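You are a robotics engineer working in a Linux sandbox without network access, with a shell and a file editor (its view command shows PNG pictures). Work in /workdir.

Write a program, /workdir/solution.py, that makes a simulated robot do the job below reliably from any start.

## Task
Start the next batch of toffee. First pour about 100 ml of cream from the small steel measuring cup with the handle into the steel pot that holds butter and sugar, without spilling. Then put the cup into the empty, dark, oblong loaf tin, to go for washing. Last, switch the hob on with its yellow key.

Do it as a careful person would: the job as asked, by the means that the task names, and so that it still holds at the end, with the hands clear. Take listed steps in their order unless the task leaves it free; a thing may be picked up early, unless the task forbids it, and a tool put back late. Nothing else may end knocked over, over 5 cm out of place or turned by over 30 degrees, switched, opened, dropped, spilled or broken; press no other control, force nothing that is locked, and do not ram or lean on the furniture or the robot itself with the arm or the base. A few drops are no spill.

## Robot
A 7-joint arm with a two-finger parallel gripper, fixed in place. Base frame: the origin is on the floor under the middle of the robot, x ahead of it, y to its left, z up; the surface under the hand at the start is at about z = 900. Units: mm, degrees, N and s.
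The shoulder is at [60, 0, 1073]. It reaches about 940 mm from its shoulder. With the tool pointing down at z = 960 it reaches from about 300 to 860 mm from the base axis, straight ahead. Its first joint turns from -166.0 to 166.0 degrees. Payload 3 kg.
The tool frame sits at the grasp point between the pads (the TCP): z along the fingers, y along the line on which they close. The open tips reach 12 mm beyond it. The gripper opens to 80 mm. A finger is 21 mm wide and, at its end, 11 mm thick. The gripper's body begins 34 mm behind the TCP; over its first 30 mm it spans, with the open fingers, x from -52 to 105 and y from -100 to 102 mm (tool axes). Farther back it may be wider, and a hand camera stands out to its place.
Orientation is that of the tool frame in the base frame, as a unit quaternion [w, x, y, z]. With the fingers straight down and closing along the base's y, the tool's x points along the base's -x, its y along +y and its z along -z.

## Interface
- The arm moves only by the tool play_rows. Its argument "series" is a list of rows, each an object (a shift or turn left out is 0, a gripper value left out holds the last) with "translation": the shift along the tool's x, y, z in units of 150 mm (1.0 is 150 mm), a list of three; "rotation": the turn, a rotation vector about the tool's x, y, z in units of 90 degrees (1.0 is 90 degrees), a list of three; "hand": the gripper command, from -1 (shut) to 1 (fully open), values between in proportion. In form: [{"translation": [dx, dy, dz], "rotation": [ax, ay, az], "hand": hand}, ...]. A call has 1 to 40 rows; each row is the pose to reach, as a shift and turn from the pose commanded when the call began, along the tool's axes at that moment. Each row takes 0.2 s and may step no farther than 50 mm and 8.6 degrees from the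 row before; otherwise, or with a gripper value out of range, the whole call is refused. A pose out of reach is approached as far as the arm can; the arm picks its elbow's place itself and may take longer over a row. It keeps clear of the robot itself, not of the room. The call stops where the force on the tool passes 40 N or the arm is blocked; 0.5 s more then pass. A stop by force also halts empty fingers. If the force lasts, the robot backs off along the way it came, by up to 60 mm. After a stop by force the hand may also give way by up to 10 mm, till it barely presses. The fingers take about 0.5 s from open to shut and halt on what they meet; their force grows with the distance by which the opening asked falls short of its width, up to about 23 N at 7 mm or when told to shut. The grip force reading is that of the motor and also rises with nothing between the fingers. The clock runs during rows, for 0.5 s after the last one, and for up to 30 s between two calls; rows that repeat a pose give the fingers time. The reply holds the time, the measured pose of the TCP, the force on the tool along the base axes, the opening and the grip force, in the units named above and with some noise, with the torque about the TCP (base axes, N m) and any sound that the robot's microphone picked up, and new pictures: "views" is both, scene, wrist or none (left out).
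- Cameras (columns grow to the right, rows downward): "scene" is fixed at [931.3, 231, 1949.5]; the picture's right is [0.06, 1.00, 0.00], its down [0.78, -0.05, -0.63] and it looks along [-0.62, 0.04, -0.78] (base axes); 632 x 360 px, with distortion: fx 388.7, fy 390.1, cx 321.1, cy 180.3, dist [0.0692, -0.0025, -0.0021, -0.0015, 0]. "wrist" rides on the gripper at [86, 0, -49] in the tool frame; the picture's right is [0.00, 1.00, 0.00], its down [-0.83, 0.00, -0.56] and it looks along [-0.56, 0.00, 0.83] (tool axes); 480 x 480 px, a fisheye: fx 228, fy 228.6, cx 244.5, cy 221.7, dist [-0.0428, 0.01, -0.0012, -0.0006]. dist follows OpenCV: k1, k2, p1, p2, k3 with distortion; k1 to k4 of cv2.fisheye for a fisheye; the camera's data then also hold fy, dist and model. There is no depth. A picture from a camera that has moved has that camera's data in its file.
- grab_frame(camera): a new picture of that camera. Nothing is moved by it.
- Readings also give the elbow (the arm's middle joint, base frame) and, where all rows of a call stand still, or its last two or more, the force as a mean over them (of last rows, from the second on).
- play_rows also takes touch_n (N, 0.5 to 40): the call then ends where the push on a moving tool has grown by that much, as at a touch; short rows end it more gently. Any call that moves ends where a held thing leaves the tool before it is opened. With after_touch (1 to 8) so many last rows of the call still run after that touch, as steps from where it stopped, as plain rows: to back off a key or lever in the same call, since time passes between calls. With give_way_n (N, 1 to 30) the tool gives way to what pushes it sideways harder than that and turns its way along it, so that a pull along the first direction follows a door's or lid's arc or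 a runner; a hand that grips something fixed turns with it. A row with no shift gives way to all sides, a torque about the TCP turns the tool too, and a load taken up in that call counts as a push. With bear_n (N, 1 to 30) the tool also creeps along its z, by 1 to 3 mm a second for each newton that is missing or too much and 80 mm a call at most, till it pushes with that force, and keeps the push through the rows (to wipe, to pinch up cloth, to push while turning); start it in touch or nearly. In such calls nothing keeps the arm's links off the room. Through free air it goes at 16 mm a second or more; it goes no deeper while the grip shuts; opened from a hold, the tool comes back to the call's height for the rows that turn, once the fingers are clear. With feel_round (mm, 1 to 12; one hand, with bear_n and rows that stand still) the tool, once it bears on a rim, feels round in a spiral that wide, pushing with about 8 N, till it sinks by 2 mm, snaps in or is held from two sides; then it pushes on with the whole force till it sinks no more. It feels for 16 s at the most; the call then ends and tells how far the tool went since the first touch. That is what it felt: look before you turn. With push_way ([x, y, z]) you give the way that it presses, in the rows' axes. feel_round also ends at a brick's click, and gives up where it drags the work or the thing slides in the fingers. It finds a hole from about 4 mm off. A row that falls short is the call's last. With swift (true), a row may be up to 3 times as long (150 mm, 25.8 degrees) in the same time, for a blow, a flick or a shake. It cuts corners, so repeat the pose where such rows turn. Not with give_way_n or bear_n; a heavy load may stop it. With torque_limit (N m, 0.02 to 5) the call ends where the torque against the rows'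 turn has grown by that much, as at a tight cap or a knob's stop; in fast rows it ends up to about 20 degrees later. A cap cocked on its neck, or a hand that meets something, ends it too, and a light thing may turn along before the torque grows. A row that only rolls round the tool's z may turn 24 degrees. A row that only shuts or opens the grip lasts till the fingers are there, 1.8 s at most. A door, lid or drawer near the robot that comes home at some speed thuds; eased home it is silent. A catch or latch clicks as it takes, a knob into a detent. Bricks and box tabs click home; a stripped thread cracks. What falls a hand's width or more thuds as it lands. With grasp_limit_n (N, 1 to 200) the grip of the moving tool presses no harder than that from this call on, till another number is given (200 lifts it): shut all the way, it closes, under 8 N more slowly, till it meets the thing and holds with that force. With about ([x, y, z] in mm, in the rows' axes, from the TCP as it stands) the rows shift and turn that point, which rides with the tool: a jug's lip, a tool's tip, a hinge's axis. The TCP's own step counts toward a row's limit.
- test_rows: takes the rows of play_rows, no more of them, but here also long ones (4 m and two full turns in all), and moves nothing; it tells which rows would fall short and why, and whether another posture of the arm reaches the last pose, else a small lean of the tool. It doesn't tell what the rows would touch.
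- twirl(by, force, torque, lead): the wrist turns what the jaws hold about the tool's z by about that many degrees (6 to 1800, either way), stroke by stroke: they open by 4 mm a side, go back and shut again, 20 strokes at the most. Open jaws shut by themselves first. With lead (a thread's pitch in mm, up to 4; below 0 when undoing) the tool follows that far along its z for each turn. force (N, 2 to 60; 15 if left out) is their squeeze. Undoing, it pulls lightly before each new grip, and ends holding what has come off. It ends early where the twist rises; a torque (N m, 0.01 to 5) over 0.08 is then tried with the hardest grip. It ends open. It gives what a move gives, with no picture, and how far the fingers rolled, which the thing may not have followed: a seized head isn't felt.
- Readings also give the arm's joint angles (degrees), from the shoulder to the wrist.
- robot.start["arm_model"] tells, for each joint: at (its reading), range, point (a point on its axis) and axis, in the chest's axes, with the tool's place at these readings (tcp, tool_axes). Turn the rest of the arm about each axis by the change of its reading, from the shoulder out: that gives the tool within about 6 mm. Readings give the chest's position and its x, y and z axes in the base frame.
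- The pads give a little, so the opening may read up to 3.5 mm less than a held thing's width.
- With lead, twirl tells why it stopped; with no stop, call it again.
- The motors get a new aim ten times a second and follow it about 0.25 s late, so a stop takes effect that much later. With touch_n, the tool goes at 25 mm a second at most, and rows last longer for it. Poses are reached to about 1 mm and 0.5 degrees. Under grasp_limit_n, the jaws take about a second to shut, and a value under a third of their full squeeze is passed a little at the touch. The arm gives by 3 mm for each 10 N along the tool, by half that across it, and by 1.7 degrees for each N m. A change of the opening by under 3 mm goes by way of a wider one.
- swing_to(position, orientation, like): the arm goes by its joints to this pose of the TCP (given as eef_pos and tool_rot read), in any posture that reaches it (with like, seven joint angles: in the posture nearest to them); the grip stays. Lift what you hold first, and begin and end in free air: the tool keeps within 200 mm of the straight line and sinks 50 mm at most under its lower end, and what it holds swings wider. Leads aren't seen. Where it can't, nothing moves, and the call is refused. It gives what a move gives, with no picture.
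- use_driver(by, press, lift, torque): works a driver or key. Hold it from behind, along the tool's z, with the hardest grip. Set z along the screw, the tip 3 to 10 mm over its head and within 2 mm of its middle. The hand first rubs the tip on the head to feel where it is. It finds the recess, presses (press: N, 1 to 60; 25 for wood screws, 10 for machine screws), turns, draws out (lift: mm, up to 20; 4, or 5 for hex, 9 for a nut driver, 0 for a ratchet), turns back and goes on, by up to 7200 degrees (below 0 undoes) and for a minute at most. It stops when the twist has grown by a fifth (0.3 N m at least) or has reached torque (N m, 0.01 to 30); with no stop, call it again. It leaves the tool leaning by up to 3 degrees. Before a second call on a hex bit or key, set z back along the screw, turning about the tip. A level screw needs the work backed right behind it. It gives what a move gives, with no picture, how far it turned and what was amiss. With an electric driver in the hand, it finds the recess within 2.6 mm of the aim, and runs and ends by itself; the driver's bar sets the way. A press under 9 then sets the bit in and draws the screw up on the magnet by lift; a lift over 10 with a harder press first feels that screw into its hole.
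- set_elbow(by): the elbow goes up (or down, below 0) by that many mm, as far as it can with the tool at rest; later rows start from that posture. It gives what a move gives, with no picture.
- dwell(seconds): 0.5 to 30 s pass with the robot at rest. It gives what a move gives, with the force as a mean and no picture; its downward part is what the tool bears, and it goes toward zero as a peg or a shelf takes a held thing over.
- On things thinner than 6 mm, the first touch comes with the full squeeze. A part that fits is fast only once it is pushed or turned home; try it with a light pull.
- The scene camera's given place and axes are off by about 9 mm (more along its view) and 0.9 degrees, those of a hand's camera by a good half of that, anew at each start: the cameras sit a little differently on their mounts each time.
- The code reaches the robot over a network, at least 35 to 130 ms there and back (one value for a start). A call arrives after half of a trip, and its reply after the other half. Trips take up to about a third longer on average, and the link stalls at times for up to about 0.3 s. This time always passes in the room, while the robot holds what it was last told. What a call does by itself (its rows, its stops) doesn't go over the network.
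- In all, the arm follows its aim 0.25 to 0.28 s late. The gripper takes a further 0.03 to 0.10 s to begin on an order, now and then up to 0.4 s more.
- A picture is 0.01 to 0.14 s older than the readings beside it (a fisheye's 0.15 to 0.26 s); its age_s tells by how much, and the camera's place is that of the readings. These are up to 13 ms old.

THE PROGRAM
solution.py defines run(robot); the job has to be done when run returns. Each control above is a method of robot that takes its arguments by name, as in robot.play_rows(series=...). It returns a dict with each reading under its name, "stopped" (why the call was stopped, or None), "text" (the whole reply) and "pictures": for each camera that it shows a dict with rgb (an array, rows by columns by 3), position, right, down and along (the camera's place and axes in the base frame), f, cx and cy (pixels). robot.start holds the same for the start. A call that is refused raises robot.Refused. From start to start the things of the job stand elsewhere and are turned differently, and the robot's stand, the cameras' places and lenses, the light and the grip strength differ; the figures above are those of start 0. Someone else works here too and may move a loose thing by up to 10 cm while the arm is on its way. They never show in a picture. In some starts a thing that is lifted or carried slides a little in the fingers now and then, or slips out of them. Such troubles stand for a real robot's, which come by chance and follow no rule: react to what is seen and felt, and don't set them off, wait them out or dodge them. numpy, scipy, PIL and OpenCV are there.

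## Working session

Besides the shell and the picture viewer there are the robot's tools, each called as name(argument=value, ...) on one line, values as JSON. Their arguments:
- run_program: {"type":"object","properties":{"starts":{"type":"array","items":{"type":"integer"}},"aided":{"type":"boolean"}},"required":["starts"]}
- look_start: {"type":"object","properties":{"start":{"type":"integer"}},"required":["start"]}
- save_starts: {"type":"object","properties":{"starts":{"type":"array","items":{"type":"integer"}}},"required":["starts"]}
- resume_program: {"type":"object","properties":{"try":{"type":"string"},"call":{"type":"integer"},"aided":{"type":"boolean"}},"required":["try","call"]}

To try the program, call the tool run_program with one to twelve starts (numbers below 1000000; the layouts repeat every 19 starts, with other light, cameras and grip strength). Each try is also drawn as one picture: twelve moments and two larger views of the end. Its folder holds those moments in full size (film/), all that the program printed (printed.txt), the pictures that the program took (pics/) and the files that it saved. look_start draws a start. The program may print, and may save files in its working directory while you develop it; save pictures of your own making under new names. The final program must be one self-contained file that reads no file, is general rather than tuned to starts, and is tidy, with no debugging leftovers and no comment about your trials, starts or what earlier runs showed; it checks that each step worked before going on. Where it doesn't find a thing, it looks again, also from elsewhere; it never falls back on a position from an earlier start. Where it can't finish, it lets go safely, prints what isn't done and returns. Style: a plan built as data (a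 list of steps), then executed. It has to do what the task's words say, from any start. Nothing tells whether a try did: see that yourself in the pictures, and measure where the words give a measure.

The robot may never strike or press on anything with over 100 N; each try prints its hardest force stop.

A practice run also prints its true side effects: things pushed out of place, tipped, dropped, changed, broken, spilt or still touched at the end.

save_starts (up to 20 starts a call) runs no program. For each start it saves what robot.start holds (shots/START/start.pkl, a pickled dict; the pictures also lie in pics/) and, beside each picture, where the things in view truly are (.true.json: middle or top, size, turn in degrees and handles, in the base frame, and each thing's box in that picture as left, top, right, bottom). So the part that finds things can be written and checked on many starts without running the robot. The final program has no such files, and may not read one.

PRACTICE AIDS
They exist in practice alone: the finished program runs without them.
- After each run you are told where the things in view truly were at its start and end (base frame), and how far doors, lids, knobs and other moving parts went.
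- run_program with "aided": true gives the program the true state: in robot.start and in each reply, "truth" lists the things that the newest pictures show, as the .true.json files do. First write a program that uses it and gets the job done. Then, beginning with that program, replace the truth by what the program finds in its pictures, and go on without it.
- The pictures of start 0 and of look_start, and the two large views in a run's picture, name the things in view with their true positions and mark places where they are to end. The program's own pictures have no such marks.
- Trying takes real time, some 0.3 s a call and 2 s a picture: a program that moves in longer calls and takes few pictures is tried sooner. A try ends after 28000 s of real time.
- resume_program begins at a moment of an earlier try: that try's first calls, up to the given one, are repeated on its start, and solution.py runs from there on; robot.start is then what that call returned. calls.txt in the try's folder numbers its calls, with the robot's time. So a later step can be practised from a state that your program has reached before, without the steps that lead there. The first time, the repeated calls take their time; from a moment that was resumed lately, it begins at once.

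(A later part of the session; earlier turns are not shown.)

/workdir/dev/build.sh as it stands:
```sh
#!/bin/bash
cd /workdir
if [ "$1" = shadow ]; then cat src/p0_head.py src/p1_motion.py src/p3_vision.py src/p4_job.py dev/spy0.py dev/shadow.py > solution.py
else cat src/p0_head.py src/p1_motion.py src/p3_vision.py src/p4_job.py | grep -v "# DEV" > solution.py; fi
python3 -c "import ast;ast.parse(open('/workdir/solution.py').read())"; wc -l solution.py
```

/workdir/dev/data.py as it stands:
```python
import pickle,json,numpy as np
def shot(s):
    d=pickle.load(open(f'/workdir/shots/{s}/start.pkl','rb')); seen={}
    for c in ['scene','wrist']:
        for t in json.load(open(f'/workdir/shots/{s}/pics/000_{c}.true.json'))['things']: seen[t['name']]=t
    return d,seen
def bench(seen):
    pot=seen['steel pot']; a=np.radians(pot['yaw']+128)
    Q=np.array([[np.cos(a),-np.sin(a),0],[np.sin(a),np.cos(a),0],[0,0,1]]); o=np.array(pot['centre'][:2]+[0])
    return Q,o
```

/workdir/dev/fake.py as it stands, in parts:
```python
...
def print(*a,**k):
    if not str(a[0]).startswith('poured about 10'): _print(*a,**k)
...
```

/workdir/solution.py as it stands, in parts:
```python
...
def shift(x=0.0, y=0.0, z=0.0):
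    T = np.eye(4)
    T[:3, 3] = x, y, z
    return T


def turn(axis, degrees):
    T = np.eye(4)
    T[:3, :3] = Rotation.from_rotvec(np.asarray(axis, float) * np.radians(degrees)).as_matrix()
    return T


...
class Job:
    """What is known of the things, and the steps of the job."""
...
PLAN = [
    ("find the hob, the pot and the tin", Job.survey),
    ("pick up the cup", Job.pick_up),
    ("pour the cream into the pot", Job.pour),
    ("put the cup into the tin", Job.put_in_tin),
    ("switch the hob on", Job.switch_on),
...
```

View /workdir/runs/017_start26/film.png

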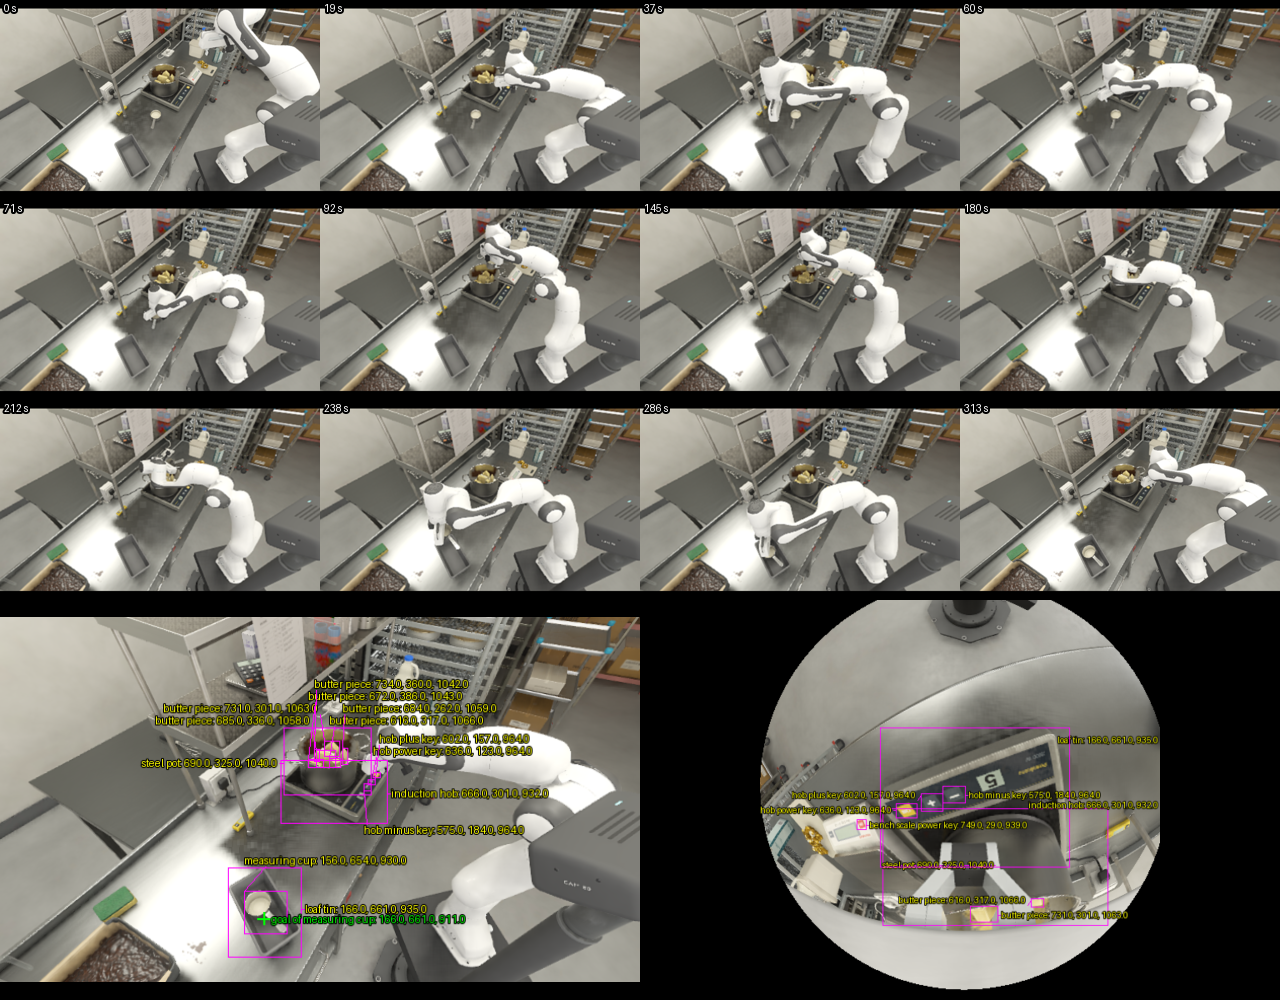

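```bash
cd /workdir && cat dev/shadow.py dev/spy0.py && cat dev/vt.py && cat runs/017_start28/calls.txt | cut -c1-150 | head -80
```

```text
# ---- practice only: logs the errors of what is seen against the truth
_run = run
def run(robot):
    import traceback
    spy = Spy(robot); spy.yaw0 = spy.truth['steel pot']['yaw'] if 'steel pot' in spy.truth else None
    notes = []
    def err(T, W, period=360):
        if T is None: return 'None'
        D = np.linalg.inv(W) @ T; return f'({D[0,3]:.1f},{D[1,3]:.1f},{wrap(heading(D[:3,0]),period):.0f})'
    def hob(): p = spy.truth['steel pot']; return flat(*p['centre'][:2], HOB_Z, p['yaw'] + 128) @ shift(-181)
    def watch(name, text):
        f = getattr(Eyes, name)
        def g(self, *a):
            r = f(self, *a)
            try: t = text(self, r, *a)
            except Exception as e: t = repr(e)[:30]
            if t: notes.append(t); spy.log[-1].setdefault('notes', []).append(t)
            return r
        setattr(Eyes, name, g)
    sc = lambda: f'{search.last[-1]:.2f}'
    watch('hob', lambda s, r, *a: f'hob {sc()}' if r is None else '')
    watch('calibrate', lambda s, r, v, h: f'cal {err(r, hob())}' if r is None or len(v) == 3 else '')
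    watch('pot', lambda s, r, *a: f'pot {sc()}{err(r, spy.pot(), 180)}')
    watch('tin', lambda s, r, *a: f'tin {sc()}{err(r, spy.tin(), 180) if r is not None else ""}')
    watch('bowl', lambda s, r, *a: f'bowl {sc()}' if r is None or search.last[-1] < 1.6 else '')
    watch('cup', lambda s, r, *a: f'cup {err(r, spy.cup())}')
    watch('again', lambda s, r, shape, *a: f'{"HPTB"[[HOB, POT, TIN, BOWL].index(shape)]} {sc()}' + err(r, [hob, spy.pot, spy.tin, spy.cup][[HOB, POT, TIN, BOWL].index(shape)](), 180))
    watch('cup_in_tin', lambda s, r, *a: f'in {sc()} tilt {spy.truth["measuring cup"]["tilt"]}')
    watch('display_changed', lambda s, r, *a: f'lcd {s.last:.2f}')
    def held(s, r, v, tool, old):
        spy.holding = True; spy.log[-1]['held'] = r; spy.log[-1]['mount'] = s.mount.copy()
        return f'[{s.last:.2f} {r[0,3]:.0f},{r[2,3]+16:.0f} {tilt_of(tool @ r):.0f}/{spy.truth["measuring cup"]["tilt"]}]'
    watch('held_cup', held)
    at = Job.attempt
    def attempt(self, name, step):
        spy.tag = step.__name__; spy.job = self; r = at(self, name, step)
        if spy.tag in ('pour', 'switch_on') or not r: print(' '.join(notes)); notes.clear()
        return r
    Job.attempt = attempt
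    try: _run(spy)
    except Exception: print(traceback.format_exc()[-600:])
    pickle.dump(spy.log, open('log.pkl', 'wb'))
import pickle, time
class Spy:
    def __init__(s,robot): s.r=robot; s.start=robot.start; s.Refused=robot.Refused; s.log=[]; s.truth={}; s.tag='start'; s.note(robot.start,'start',{})
    def note(s,rep,name,kw):
        for t in rep.get('truth',[]) or []:
            o=s.truth.get(t['name'])
            if o and t['name'] in ('loaf tin','steel pot','measuring cup') and s.tag not in ('held',) and not (t['name']=='measuring cup' and (getattr(s,'holding',0) or t['centre'][2]>935)) and np.linalg.norm(np.subtract(o['centre'],t['centre']))>12: print('  MOVED',t['name'],o['centre'],t['centre'],o['yaw'],t['yaw'],'at',s.tag,rep.get('t'),rep.get('eef_pos'))
            s.truth[t['name']]=t
        s.log.append(dict({k:v for k,v in rep.items() if k not in('text','truth')},call=name,kw=kw,tag=s.tag,truth={k:v for k,v in s.truth.items() if k in ('loaf tin','steel pot','measuring cup','hob power key')}))
        return rep
    def __getattr__(s,name):
        return lambda **kw: s.note(getattr(s.r,name)(**kw),name,kw)
    def cup(s):
        c=s.truth['measuring cup']; return flat(*c['centre'][:2],952,c['yaw'])@shift(-43.5)
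    def tin(s):
        c=s.truth['loaf tin']; return flat(*c['centre'][:2],970,c['yaw'])
    def pot(s):
        c=s.truth['steel pot']; return flat(*c['centre'][:2],1116,c['yaw'])
    def hob(s):
        c=s.truth['hob power key']; return flat(*c['centre'][:2],HOB_Z,s.yaw0+128)@shift(0,104.6)
import sys,time,pickle,glob; sys.path.insert(0,'/workdir/dev')
from data import *
exec(''.join(open(f'/workdir/src/{f}').read() for f in ('p0_head.py','p1_motion.py','p3_vision.py')))
def world(t):
    p=t['steel pot']; c=t['measuring cup']; n=t['loaf tin']; pot=flat(*p['centre'][:2],1116,p['yaw'])
    return dict(pot=pot,hob=flat(*p['centre'][:2],HOB_Z,p['yaw']+128)@shift(-181),tin=flat(*n['centre'][:2],970,n['yaw']),cup=flat(*c['centre'][:2],c['foot_top_z'][1],c['yaw'])@shift(-43.5))
def tool(l):
    w,x,y,z=l['tool_rot']; T=shift(*l['eef_pos']); T[:3,:3]=Rotation.from_quat([x,y,z,w]).as_matrix(); return T
def blockers(l,held=False):
    h=hand_spheres(l['opening']); h=h[(h[:,0]<30)&(h[:,2]>-50)]
    if held: h=np.r_[h,[(0,0,10,44)]]
    return carried(tool(l),h)
def err(T,W,period=360):
    D=np.linalg.inv(W)@T; return f'({D[0,3]:.1f},{D[1,3]:.1f},{wrap(heading(D[:3,0]),period):.1f})'
def pics(run):
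    L=pickle.load(open(f'/workdir/runs/{run}/log.pkl','rb'))
    return [l for l in L if l.get('pictures') and 'wrist' in l['pictures']]
def true_held(l):
    """cup pose in tool frame from the truth"""
    c=l['truth']['measuring cup']; P=np.linalg.inv(tool(l)); a=apply(P,c['centre']); h=apply(P,c['handles'][0])
    base=shift(z=-16)@turn(Y,180); d=np.linalg.inv(base)[:3,:3]@(h-(0,0,-16)); base=base@turn(Z,heading(d))
    def M(x): return shift(x[0],0,x[1])@turn(Y,x[2])@base@turn(Z,x[3])
    def f(x):
        T=M(x); return np.r_[apply(T,(43.5,0,-26))-a,apply(T,(92,0,-2))-h,(tilt_of(tool(l)@T)-c['tilt'])*0.3]
    r=least_squares(f,np.zeros(4)+.01); return M(r.x)
def draw(view,sets,scale=1):
    im=cv2.resize(view.rgb,None,fx=scale,fy=scale).clip(0,255).astype(np.uint8).copy()
    for pts,col in sets:
        for p in view.project(pts): cv2.circle(im,tuple(np.rint((p+.5)*scale-.5).astype(int).tolist()),1,col,-1)
    return im
def replay(run):
    """pictures, calibrated views and truth of a shadow run"""
    P=pics(run); E=Eyes(None); W=world(P[4]['truth'])
    V=[E.view(l['pictures']['wrist'],tool(l),l['opening'],l.get('held')) for l in P]
    ks=[k for k,l in enumerate(P) if any(n.startswith('cal') for n in l.get('notes',[]))][0]
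    hob=E.calibrate(V[ks-2:ks+1],W['hob'])
    return P,V,E,W,hob
def with_note(P,prefix): return [k for k,l in enumerate(P) if any(n.startswith(prefix) for n in l.get('notes',[]))]
1 1.4 s play_rows
2 2.1 s play_rows
3 8.4 s play_rows
4 9.1 s play_rows
5 12.3 s play_rows
6 13.0 s play_rows
7 17.8 s play_rows
8 18.5 s play_rows
9 24.1 s play_rows
10 24.8 s play_rows
11 30.4 s play_rows
12 31.2 s play_rows
13 35.2 s play_rows
14 36.0 s play_rows
15 40.2 s play_rows
16 40.9 s play_rows
17 59.7 s play_rows
18 61.6 s play_rows
19 62.4 s play_rows
20 65.0 s play_rows
21 68.2 s play_rows
22 71.5 s play_rows
23 73.1 s play_rows
24 73.8 s play_rows
25 82.0 s play_rows
26 87.7 s play_rows
27 91.8 s play_rows
28 93.6 s play_rows
29 94.3 s play_rows
30 100.1 s play_rows
31 102.7 s dwell
32 123.2 s dwell
33 143.8 s dwell
34 149.9 s play_rows
35 156.1 s play_rows
36 158.7 s dwell
37 179.2 s dwell
38 179.9 s play_rows
39 185.9 s play_rows
40 188.5 s dwell
41 209.1 s dwell
42 209.8 s play_rows
43 219.9 s play_rows
44 222.5 s dwell
45 239.5 s play_rows
46 240.2 s play_rows
47 249.4 s play_rows
48 250.2 s play_rows
49 262.6 s play_rows
50 263.3 s play_rows
51 270.0 s play_rows
52 277.1 s play_rows
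53 278.4 s play_rows
54 282.0 s play_rows
55 285.3 s play_rows
56 287.8 s play_rows
57 288.6 s play_rows
58 293.2 s play_rows
59 298.6 s play_rows
60 299.3 s play_rows
61 303.6 s play_rows
62 306.4 s play_rows
63 309.8 s play_rows
64 312.7 s play_rows
65 316.4 s play_rows
66 317.1 s play_rows
```

```bash
cd /workdir && cat > dev/inject.py <<'EOF'


# ---- practice only: makes the program's beliefs wrong, as if someone had moved the things
def _inject():
    state = dict(cup=0, key=0)
    rng = np.random.default_rng()
    def off(T, d, yaw=0):
        a = rng.uniform(0, 2 * np.pi); print(f'  inject {d} mm at {np.degrees(a):.0f}')
        return shift(d * np.cos(a), d * np.sin(a)) @ T @ turn(Z, yaw)
    fc = Job.find_cup
    def find_cup(self):
        T = fc(self); state['cup'] += 1
        return off(T, 70, 15) if state['cup'] == 1 else T
    Job.find_cup = find_cup
    def pour(self):
        if not state.get('pot'): state['pot'] = 1; self.pot = off(self.pot, 45)
        Job.pour(self)
    def put_in_tin(self):
        if not state.get('tin'): state['tin'] = 1; self.tin = off(self.tin, 95, 15)
        Job.put_in_tin(self)
    pp = Job.pressing_poses
    def pressing_poses(self):
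        state['key'] += 1
        return [(c, shift(z=9 if state['key'] == 1 else 0) @ T) for c, T in pp(self)]
    Job.pressing_poses = pressing_poses
    PLAN[2] = (PLAN[2][0], pour); PLAN[3] = (PLAN[3][0], put_in_tin)
_inject()
EOF
dev/build.sh shadow && cat dev/inject.py >> solution.py && python3 -c "import ast;ast.parse(open('/workdir/solution.py').read())"
```

```text
1234 solution.py
```

run_program(starts=[39,42,44,46,49,53], aided=true)

```text
start 39: the program ran to its end; ended at 189 s after 56 calls; force stops 0; side effects: none; picture: runs/018_start39/film.png
truly, at the start (base frame, mm): measuring cup middle [302.0, 477.0, 926.0], turned 43.0 degrees; steel pot middle [691.0, 396.0, 1040.0], turned -83.0 degrees; loaf tin middle [269.0, 838.0, 935.0], turned -68.0 degrees; hob power key middle [636.0, 194.0, 964.0], slid to -0.0 (shut 0.0, open 2.0)
truly, at the end (base frame, mm): measuring cup middle [429.0, 574.0, 926.0], turned 60.0 degrees; steel pot middle [691.0, 396.0, 1040.0], turned -83.0 degrees; loaf tin middle [269.0, 838.0, 935.0], turned -68.0 degrees; hob power key middle [636.0, 194.0, 964.0], slid to -0.0 (shut 0.0, open 2.0); butter piece middle [685.0, 407.0, 1058.0], turned -121.0 degrees; probe thermometer middle [619.0, 725.0, 909.0], turned -45.0 degrees; induction hob middle [666.0, 371.0, 932.0], turned -45.0 degrees; hob minus key middle [575.0, 255.0, 964.0], slid to -0.0 (shut 0.0, open 2.0); butter piece middle [732.0, 371.0, 1063.0], turned -117.0 degrees; hob plus key middle [602.0, 228.0, 964.0], slid to -0.0 (shut 0.0, open 2.0); hob cord middle [744.0, 702.0, 909.0]; hob plug middle [718.0, 839.0, 988.0], turned -45.0 degrees
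truly, parts that move: hob power key slides from 0 (shut) to 2 (open) mm: -0 at the start, -0 to -0 on the way, -0 at the end; hob minus key slides from 0 (shut) to 2 (open) mm: -0 at the start, -0 to -0 on the way, -0 at the end; hob plus key slides from 0 (shut) to 2 (open) mm: -0 at the start, -0 to -0 on the way, -0 at the end; bench scale power key slides from 0 (shut) to 2 (open) mm: -0 at the start, -0 to -0 on the way, -0 at the end; bench scale tare key slides from 0 (shut) to 2 (open) mm: -0 at the start, -0 to -0 on the way, -0 at the end; calculator clear key slides from 0 (shut) to 2 (open) mm: -0 at the start, -0 to -0 on the way, -0 at the end; calculator one key slides from 0 (shut) to 2 (open) mm: -0 at the start, -0 to -0 on the way, -0 at the end; cloth drawer slides from 0 (shut) to 400 (open) mm: 0 at the start, 0 to 0 on the way, 0 at the end
  inject 70 mm at 197
  inject 45 mm at 184
could not pour the cream into the pot: the pot is nowhere to be seen
could not pour the cream into the pot: the pot is nowhere to be seen
could not pour the cream into the pot: the pot is nowhere to be seen
cal (-1.1,0.3,-0) pot 1.71(-1.2,0.7,-2) tin 1.77(0.2,-0.6,1) cup (0.5,0.3,-0) tin 0.87 B 1.45None bowl 1.39 cup (0.5,0.2,-0) tin 0.78 B 1.95(-0.7,0.3,-0) [0.45 -1,-1 1/0] [0.48 0,-1 0/1] P 1.13None [0.47 0,-1 0/1] P 1.19None [0.47 0,-1 0/1] P 1.00None
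not done: pour the cream into the pot; put the cup into the tin; switch the hob on

start 42: the program ran to its end; ended at 438 s after 102 calls; force stops 0; side effects: none; picture: runs/018_start42/film.png
truly, at the start (base frame, mm): measuring cup middle [226.0, 462.0, 926.0], turned 35.0 degrees; steel pot middle [655.0, 360.0, 1040.0], turned -83.0 degrees; loaf tin middle [298.0, 857.0, 935.0], turned 118.0 degrees; hob power key middle [601.0, 159.0, 964.0], slid to -0.0 (shut 0.0, open 2.0)
truly, at the end (base frame, mm): measuring cup middle [294.0, 854.0, 930.0], turned 137.0 degrees; steel pot middle [655.0, 360.0, 1040.0], turned -83.0 degrees; loaf tin middle [297.0, 856.0, 935.0], turned 118.0 degrees; hob power key middle [601.0, 159.0, 964.0], slid to -0.0 (shut 0.0, open 2.0); hob minus key middle [540.0, 219.0, 964.0], slid to -0.0 (shut 0.0, open 2.0); hob plus key middle [567.0, 193.0, 964.0], slid to -0.0 (shut 0.0, open 2.0); butter piece middle [581.0, 352.0, 1066.0], turned -135.0 degrees; butter piece middle [649.0, 297.0, 1059.0], turned -123.0 degrees; butter piece middle [650.0, 371.0, 1058.0], turned -121.0 degrees; butter piece middle [696.0, 336.0, 1063.0], turned -117.0 degrees; induction hob middle [631.0, 336.0, 932.0], turned -45.0 degrees; butter piece middle [637.0, 421.0, 1043.0], turned -131.0 degrees; butter piece middle [698.0, 395.0, 1042.0], turned -125.0 degrees; bench scale power key middle [713.0, 64.0, 939.0], slid to -0.0 (shut 0.0, open 2.0); bench scale middle [835.0, 88.0, 939.0], turned -45.0 degrees
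truly, parts that move: hob power key slides from 0 (shut) to 2 (open) mm: -0 at the start, -0 to 1.5 on the way, -0 at the end; hob minus key slides from 0 (shut) to 2 (open) mm: -0 at the start, -0 to -0 on the way, -0 at the end; hob plus key slides from 0 (shut) to 2 (open) mm: -0 at the start, -0 to -0 on the way, -0 at the end; bench scale power key slides from 0 (shut) to 2 (open) mm: -0 at the start, -0 to -0 on the way, -0 at the end; spice scale tare key slides from 0 (shut) to 2 (open) mm: -0 at the start, -0 to -0 on the way, -0 at the end; spice scale power key slides from 0 (shut) to 2 (open) mm: -0 at the start, -0 to -0 on the way, -0 at the end; calculator plus key slides from 0 (shut) to 2 (open) mm: -0 at the start, -0 to -0 on the way, -0 at the end; calculator equals key slides from 0 (shut) to 2 (open) mm: -0 at the start, -0 to -0 on the way, -0 at the end
  inject 70 mm at 229
  inject 45 mm at 184
poured about 101 ml of the 126 ml in the cup
cal (0.1,0.9,0) pot 1.62(-0.6,1.6,-2) tin 1.66(0.6,2.0,0) cup (2.0,-0.1,0) tin 1.59(-6.7,1.9,1) B 1.84None cup (1.7,0.2,0) tin 1.52(-6.1,2.2,1) B 1.85(1.4,1.4,0) [0.44 0,-1 1/0] [0.51 1,-1 1/1] P 1.17None [0.58 1,-0 1/1] pot 1.30(0.3,-3.5,0) [0.51 1,-0 1/1] P 1.03(-0.4,-0.5,0) [0.49 1,-1 53/54] [0.50 1,-0 61/61]
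  inject 95 mm at 94
cup (2.2,0.6,0) tin 1.59(0.1,2.4,0) B 1.61(1.0,1.0,0) [0.55 2,-1 0/0] [0.46 2,-1 27/27] T 1.51(-1.3,1.6,0) tin 1.57(0.9,0.7,0) in 2.18 tilt 0 H 2.68(0.2,0.7,0) H 2.68(0.0,0.7,0) lcd 1.00 H 2.68(0.4,0.3,0) lcd 0.80
all steps done

start 44: the program ran to its end; ended at 424 s after 92 calls; force stops 0; side effects: none; picture: runs/018_start44/film.png
truly, at the start (base frame, mm): measuring cup middle [267.0, 504.0, 926.0], turned -47.0 degrees; steel pot middle [620.0, 396.0, 1040.0], turned -83.0 degrees; loaf tin middle [55.0, 663.0, 935.0], turned -49.0 degrees; hob power key middle [565.0, 194.0, 964.0], slid to -0.0 (shut 0.0, open 2.0)
truly, at the end (base frame, mm): measuring cup middle [70.0, 657.0, 930.0], turned -38.0 degrees; steel pot middle [620.0, 396.0, 1040.0], turned -83.0 degrees; loaf tin middle [55.0, 663.0, 935.0], turned -49.0 degrees; hob power key middle [565.0, 194.0, 964.0], slid to -0.0 (shut 0.0, open 2.0); hob minus key middle [505.0, 255.0, 964.0], slid to -0.0 (shut 0.0, open 2.0); hob plus key middle [531.0, 228.0, 964.0], slid to -0.0 (shut 0.0, open 2.0); butter piece middle [546.0, 388.0, 1066.0], turned -135.0 degrees; butter piece middle [613.0, 333.0, 1059.0], turned -123.0 degrees; butter piece middle [614.0, 407.0, 1058.0], turned -121.0 degrees; butter piece middle [661.0, 371.0, 1063.0], turned -117.0 degrees; induction hob middle [596.0, 371.0, 932.0], turned -45.0 degrees; butter piece middle [663.0, 430.0, 1042.0], turned -125.0 degrees; bench scale power key middle [678.0, 99.0, 939.0], slid to -0.0 (shut 0.0, open 2.0); bench scale middle [799.0, 123.0, 939.0], turned -45.0 degrees
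truly, parts that move: hob power key slides from 0 (shut) to 2 (open) mm: -0 at the start, -0 to 1.4 on the way, -0 at the end; hob minus key slides from 0 (shut) to 2 (open) mm: -0 at the start, -0 to -0 on the way, -0 at the end; hob plus key slides from 0 (shut) to 2 (open) mm: -0 at the start, -0 to -0 on the way, -0 at the end; bench scale power key slides from 0 (shut) to 2 (open) mm: -0 at the start, -0 to -0 on the way, -0 at the end; bench scale tare key slides from 0 (shut) to 2 (open) mm: -0 at the start, -0 to -0 on the way, -0 at the end; calculator plus key slides from 0 (shut) to 2 (open) mm: -0 at the start, -0 to -0 on the way, -0 at the end; calculator equals key slides from 0 (shut) to 2 (open) mm: -0 at the start, -0 to -0 on the way, -0 at the end; calculator minus key slides from 0 (shut) to 2 (open) mm: -0 at the start, -0 to -0 on the way, -0 at the end
  inject 70 mm at 63
  inject 45 mm at 25
poured about 97 ml of the 124 ml in the cup
cal (0.2,1.9,-0) pot 1.75(-2.6,1.2,-2) tin 1.71(-2.8,0.5,0) cup (-0.8,0.5,-0) tin 1.79(-2.5,0.8,0) B 1.93None cup (-0.9,0.4,-0) tin 1.79(-2.5,0.8,0) B 1.84(0.3,2.1,-0) [0.53 2,0 1/0] [0.41 3,0 1/0] P 1.09None [0.44 3,0 1/2] pot 1.54(-0.5,0.3,-0) [0.52 2,-0 3/3] P 0.96(-0.3,-0.9,-0) [0.47 3,-1 50/51] [0.47 3,-3 57/58] [0.41 3,-3 61/61]
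  inject 95 mm at 312
[0.39 3,-3 13/12] T 1.41None [0.55 2,-3 3/5] tin 1.46(-2.8,1.0,0) [0.51 1,-1 9/10] T 1.33(-0.5,1.8,0) [0.44 2,-1 7/6] T 1.47(-1.3,1.5,0) tin 1.53(-2.2,0.3,0) in 2.27 tilt 0 H 2.67(0.5,1.8,-0) H 2.69(0.4,2.0,-0) lcd 0.99 H 2.69(0.2,1.8,-0) lcd 0.79
all steps done

start 46: the program ran to its end; ended at 391 s after 82 calls; force stops 0; side effects: none; picture: runs/018_start46/film.png
truly, at the start (base frame, mm): measuring cup middle [440.0, 649.0, 926.0], turned -30.0 degrees; steel pot middle [690.0, 325.0, 1040.0], turned -83.0 degrees; loaf tin middle [137.0, 792.0, 935.0], turned -134.0 degrees; hob power key middle [636.0, 123.0, 964.0], slid to -0.0 (shut 0.0, open 2.0); butter piece middle [616.0, 317.0, 1066.0], turned -135.0 degrees; recipe sheet middle [695.0, 463.0, 1488.0]; butter piece middle [684.0, 262.0, 1059.0], turned -123.0 degrees; hob minus key middle [575.0, 184.0, 964.0], slid to -0.0 (shut 0.0, open 2.0)
truly, at the end (base frame, mm): measuring cup middle [125.0, 789.0, 930.0], turned -131.0 degrees; steel pot middle [690.0, 325.0, 1040.0], turned -83.0 degrees; loaf tin middle [137.0, 792.0, 935.0], turned -134.0 degrees; hob power key middle [636.0, 123.0, 964.0], slid to -0.0 (shut 0.0, open 2.0); hob minus key middle [575.0, 184.0, 964.0], slid to -0.0 (shut 0.0, open 2.0); hob plus key middle [602.0, 157.0, 964.0], slid to -0.0 (shut 0.0, open 2.0); butter piece middle [616.0, 317.0, 1066.0], turned -135.0 degrees; butter piece middle [685.0, 336.0, 1058.0], turned -121.0 degrees; butter piece middle [731.0, 301.0, 1063.0], turned -117.0 degrees; induction hob middle [666.0, 301.0, 932.0], turned -45.0 degrees; bench scale power key middle [749.0, 29.0, 939.0], slid to -0.0 (shut 0.0, open 2.0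); bench scale middle [870.0, 53.0, 939.0], turned -45.0 degrees
truly, parts that move: hob power key slides from 0 (shut) to 2 (open) mm: -0 at the start, -0 to 1.4 on the way, -0 at the end; hob minus key slides from 0 (shut) to 2 (open) mm: -0 at the start, -0 to -0 on the way, -0 at the end; hob plus key slides from 0 (shut) to 2 (open) mm: -0 at the start, -0 to -0 on the way, -0 at the end; bench scale power key slides from 0 (shut) to 2 (open) mm: -0 at the start, -0 to -0 on the way, -0 at the end; bench scale tare key slides from 0 (shut) to 2 (open) mm: -0 at the start, -0 to -0 on the way, -0 at the end; cloth drawer slides from 0 (shut) to 400 (open) mm: 0 at the start, 0 to 0 on the way, 0 at the end; thermometer power key slides from 0 (shut) to 2 (open) mm: -0 at the start, -0 to -0 on the way, -0 at the end
  inject 70 mm at 302
  inject 45 mm at 298
poured about 100 ml of the 126 ml in the cup
cal (1.4,-0.2,0) pot 1.78(-2.5,3.0,-2) tin 1.70(-1.5,0.6,0) bowl 1.42 cup (-0.9,-4.1,-1) tin 1.71(-0.8,0.3,0) B 2.05None bowl 1.51 cup (3.8,0.5,-1) tin 1.73(-0.9,0.7,0) B 1.99(2.2,1.5,-1) [0.41 -4,-3 4/0] [0.55 -3,-1 4/4] P 1.13None [0.54 -4,-3 5/0] pot 1.50(-1.1,1.1,0) [0.52 -3,-1 5/5] P 1.16(0.0,1.1,0) [0.53 -3,-1 53/53] [0.55 -3,-1 60/60]
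  inject 95 mm at 301
[0.56 -4,-0 20/20] T 1.30None [0.58 -3,-0 0/0] tin 1.76(-1.1,-0.4,0) [0.50 -4,-0 26/26] T 1.40(0.4,1.6,0) tin 1.81(-0.9,-0.1,0) in 2.33 tilt 0 H 2.67(1.8,-0.2,0) H 2.68(1.6,-0.3,0) lcd 0.99 H 2.67(1.7,-0.4,0) lcd 0.78
all steps done

start 49: the program ran to its end; ended at 446 s after 98 calls; force stops 0; side effects: none; picture: runs/018_start49/film.png
truly, at the start (base frame, mm): measuring cup middle [365.0, 639.0, 926.0], turned -114.0 degrees; steel pot middle [620.0, 396.0, 1040.0], turned -83.0 degrees; loaf tin middle [148.0, 765.0, 935.0], turned -167.0 degrees; hob power key middle [565.0, 194.0, 964.0], slid to -0.0 (shut 0.0, open 2.0); recipe sheet middle [624.0, 534.0, 1488.0]; pin magnet middle [562.0, 583.0, 1608.0], turned 36.0 degrees
truly, at the end (base frame, mm): measuring cup middle [142.0, 778.0, 930.0], turned 27.0 degrees; steel pot middle [620.0, 396.0, 1040.0], turned -83.0 degrees; loaf tin middle [149.0, 764.0, 935.0], turned -167.0 degrees; hob power key middle [565.0, 194.0, 964.0], slid to -0.0 (shut 0.0, open 2.0); hob minus key middle [505.0, 255.0, 964.0], slid to -0.0 (shut 0.0, open 2.0); hob plus key middle [531.0, 228.0, 964.0], slid to -0.0 (shut 0.0, open 2.0); butter piece middle [546.0, 388.0, 1066.0], turned -135.0 degrees; butter piece middle [613.0, 333.0, 1059.0], turned -123.0 degrees; butter piece middle [614.0, 407.0, 1058.0], turned -121.0 degrees; butter piece middle [661.0, 372.0, 1063.0], turned -117.0 degrees; induction hob middle [596.0, 372.0, 932.0], turned -45.0 degrees; butter piece middle [601.0, 456.0, 1043.0], turned -131.0 degrees; butter piece middle [663.0, 430.0, 1042.0], turned -125.0 degrees; bench scale power key middle [678.0, 100.0, 939.0], slid to -0.0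 (shut 0.0, open 2.0); bench scale middle [799.0, 124.0, 939.0], turned -45.0 degrees
truly, parts that move: hob power key slides from 0 (shut) to 2 (open) mm: -0 at the start, -0 to 1.5 on the way, -0 at the end; hob minus key slides from 0 (shut) to 2 (open) mm: -0 at the start, -0 to -0 on the way, -0 at the end; hob plus key slides from 0 (shut) to 2 (open) mm: -0 at the start, -0 to -0 on the way, -0 at the end; spice scale power key slides from 0 (shut) to 2 (open) mm: -0 at the start, -0 to -0 on the way, -0 at the end; bench scale power key slides from 0 (shut) to 2 (open) mm: -0 at the start, -0 to -0 on the way, -0 at the end; calculator plus key slides from 0 (shut) to 2 (open) mm: -0 at the start, -0 to -0 on the way, -0 at the end; calculator equals key slides from 0 (shut) to 2 (open) mm: -0 at the start, -0 to -0 on the way, -0 at the end; calculator minus key slides from 0 (shut) to 2 (open) mm: -0 at the start, -0 to -0 on the way, -0 at the end
  inject 70 mm at 311
could not pick up the cup: the fingers met something beside the cup
  inject 45 mm at 119
poured about 106 ml of the 122 ml in the cup
cal (-0.3,0.9,0) pot 1.74(-2.5,1.0,-2) tin 1.76(0.2,-0.1,-1) cup (1.5,-0.3,1) tin 1.76(0.6,-0.5,-1) B 2.08None cup (0.9,-0.2,1) tin 1.72(0.2,-0.7,-0) B 1.58(2.2,-2.1,1) cup (1.0,0.1,1) tin 1.82(0.4,-0.8,-1) B 1.84(-0.7,-1.6,1) [0.35 -9,10 8/0] [0.42 -8,9 3/7] P 1.10None [0.44 -9,11 2/6] pot 1.62(-0.2,-0.4,0) [0.42 -9,11 5/5] P 1.27(-1.0,-1.2,0) [0.46 -10,14 56/46] [0.41 -12,15 75/61]
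  inject 95 mm at 217
could not put the cup into the tin: the arm fell short
[0.41 -9,11 14/8] T 1.38None [0.45 -10,11 2/7] tin 1.18 [0.50 -10,11 0/9] tin 1.53(-0.1,-0.6,-0) [0.42 -10,11 20/12] T 1.38(0.8,0.4,-0) tin 1.60(0.1,-0.9,-0) in 2.24 tilt 0 H 2.67(-0.1,0.8,-0) H 2.68(-0.3,0.8,0) lcd 1.00 H 2.67(-0.1,0.8,0) lcd 0.81
all steps done

start 53: the program ran to its end; ended at 148 s after 42 calls; force stops 0; side effects: none; picture: runs/018_start53/film.png
truly, at the start (base frame, mm): measuring cup middle [524.0, 491.0, 926.0], turned 29.0 degrees; steel pot middle [691.0, 325.0, 1040.0], turned -83.0 degrees; loaf tin middle [246.0, 631.0, 935.0], turned -86.0 degrees
truly, at the end (base frame, mm): measuring cup middle [341.0, 417.0, 926.0], turned 60.0 degrees; steel pot middle [691.0, 325.0, 1040.0], turned -83.0 degrees; loaf tin middle [246.0, 631.0, 935.0], turned -86.0 degrees; hob power key middle [636.0, 123.0, 964.0], slid to -0.0 (shut 0.0, open 2.0); butter piece middle [616.0, 317.0, 1066.0], turned -135.0 degrees; hob minus key middle [575.0, 184.0, 964.0], slid to -0.0 (shut 0.0, open 2.0); butter piece middle [685.0, 336.0, 1058.0], turned -121.0 degrees; hob plus key middle [602.0, 157.0, 964.0], slid to -0.0 (shut 0.0, open 2.0); induction hob middle [666.0, 301.0, 932.0], turned -45.0 degrees; butter piece middle [684.0, 262.0, 1059.0], turned -123.0 degrees; butter piece middle [734.0, 360.0, 1042.0], turned -125.0 degrees; butter piece middle [732.0, 301.0, 1063.0], turned -117.0 degrees; probe thermometer middle [619.0, 654.0, 909.0], turned -45.0 degrees
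truly, parts that move: hob minus key slides from 0 (shut) to 2 (open) mm: -0 at the start, -0 to -0 on the way, -0 at the end; hob plus key slides from 0 (shut) to 2 (open) mm: -0 at the start, -0 to -0 on the way, -0 at the end; calculator plus key slides from 0 (shut) to 2 (open) mm: -0 at the start, -0 to -0 on the way, -0 at the end; hob power key slides from 0 (shut) to 2 (open) mm: -0 at the start, -0 to -0 on the way, -0 at the end; bench scale power key slides from 0 (shut) to 2 (open) mm: -0 at the start, -0 to -0 on the way, -0 at the end; bench scale tare key slides from 0 (shut) to 2 (open) mm: -0 at the start, -0 to -0 on the way, -0 at the end; calculator equals key slides from 0 (shut) to 2 (open) mm: -0 at the start, -0 to -0 on the way, -0 at the end; calculator minus key slides from 0 (shut) to 2 (open) mm: -0 at the start, -0 to -0 on the way, -0 at the end
  inject 70 mm at 293
could not pick up the cup: the arm finds no clear way
  inject 45 mm at 34
could not pour the cream into the pot: the arm finds no clear way
could not pour the cream into the pot: the arm finds no clear way
could not pour the cream into the pot: the arm finds no clear way
cal (0.5,-0.1,0) pot 1.71(-2.1,2.5,0) tin 1.74(0.8,1.5,-0) cup (3.1,-1.1,0) tin 1.40(-0.8,0.2,-0) cup (3.1,-1.3,0) tin 1.37(-0.6,0.3,0) B 1.95(2.6,-2.2,0) [0.38 -1,-2 0/0]
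not done: pour the cream into the pot; put the cup into the tin; switch the hob on
```

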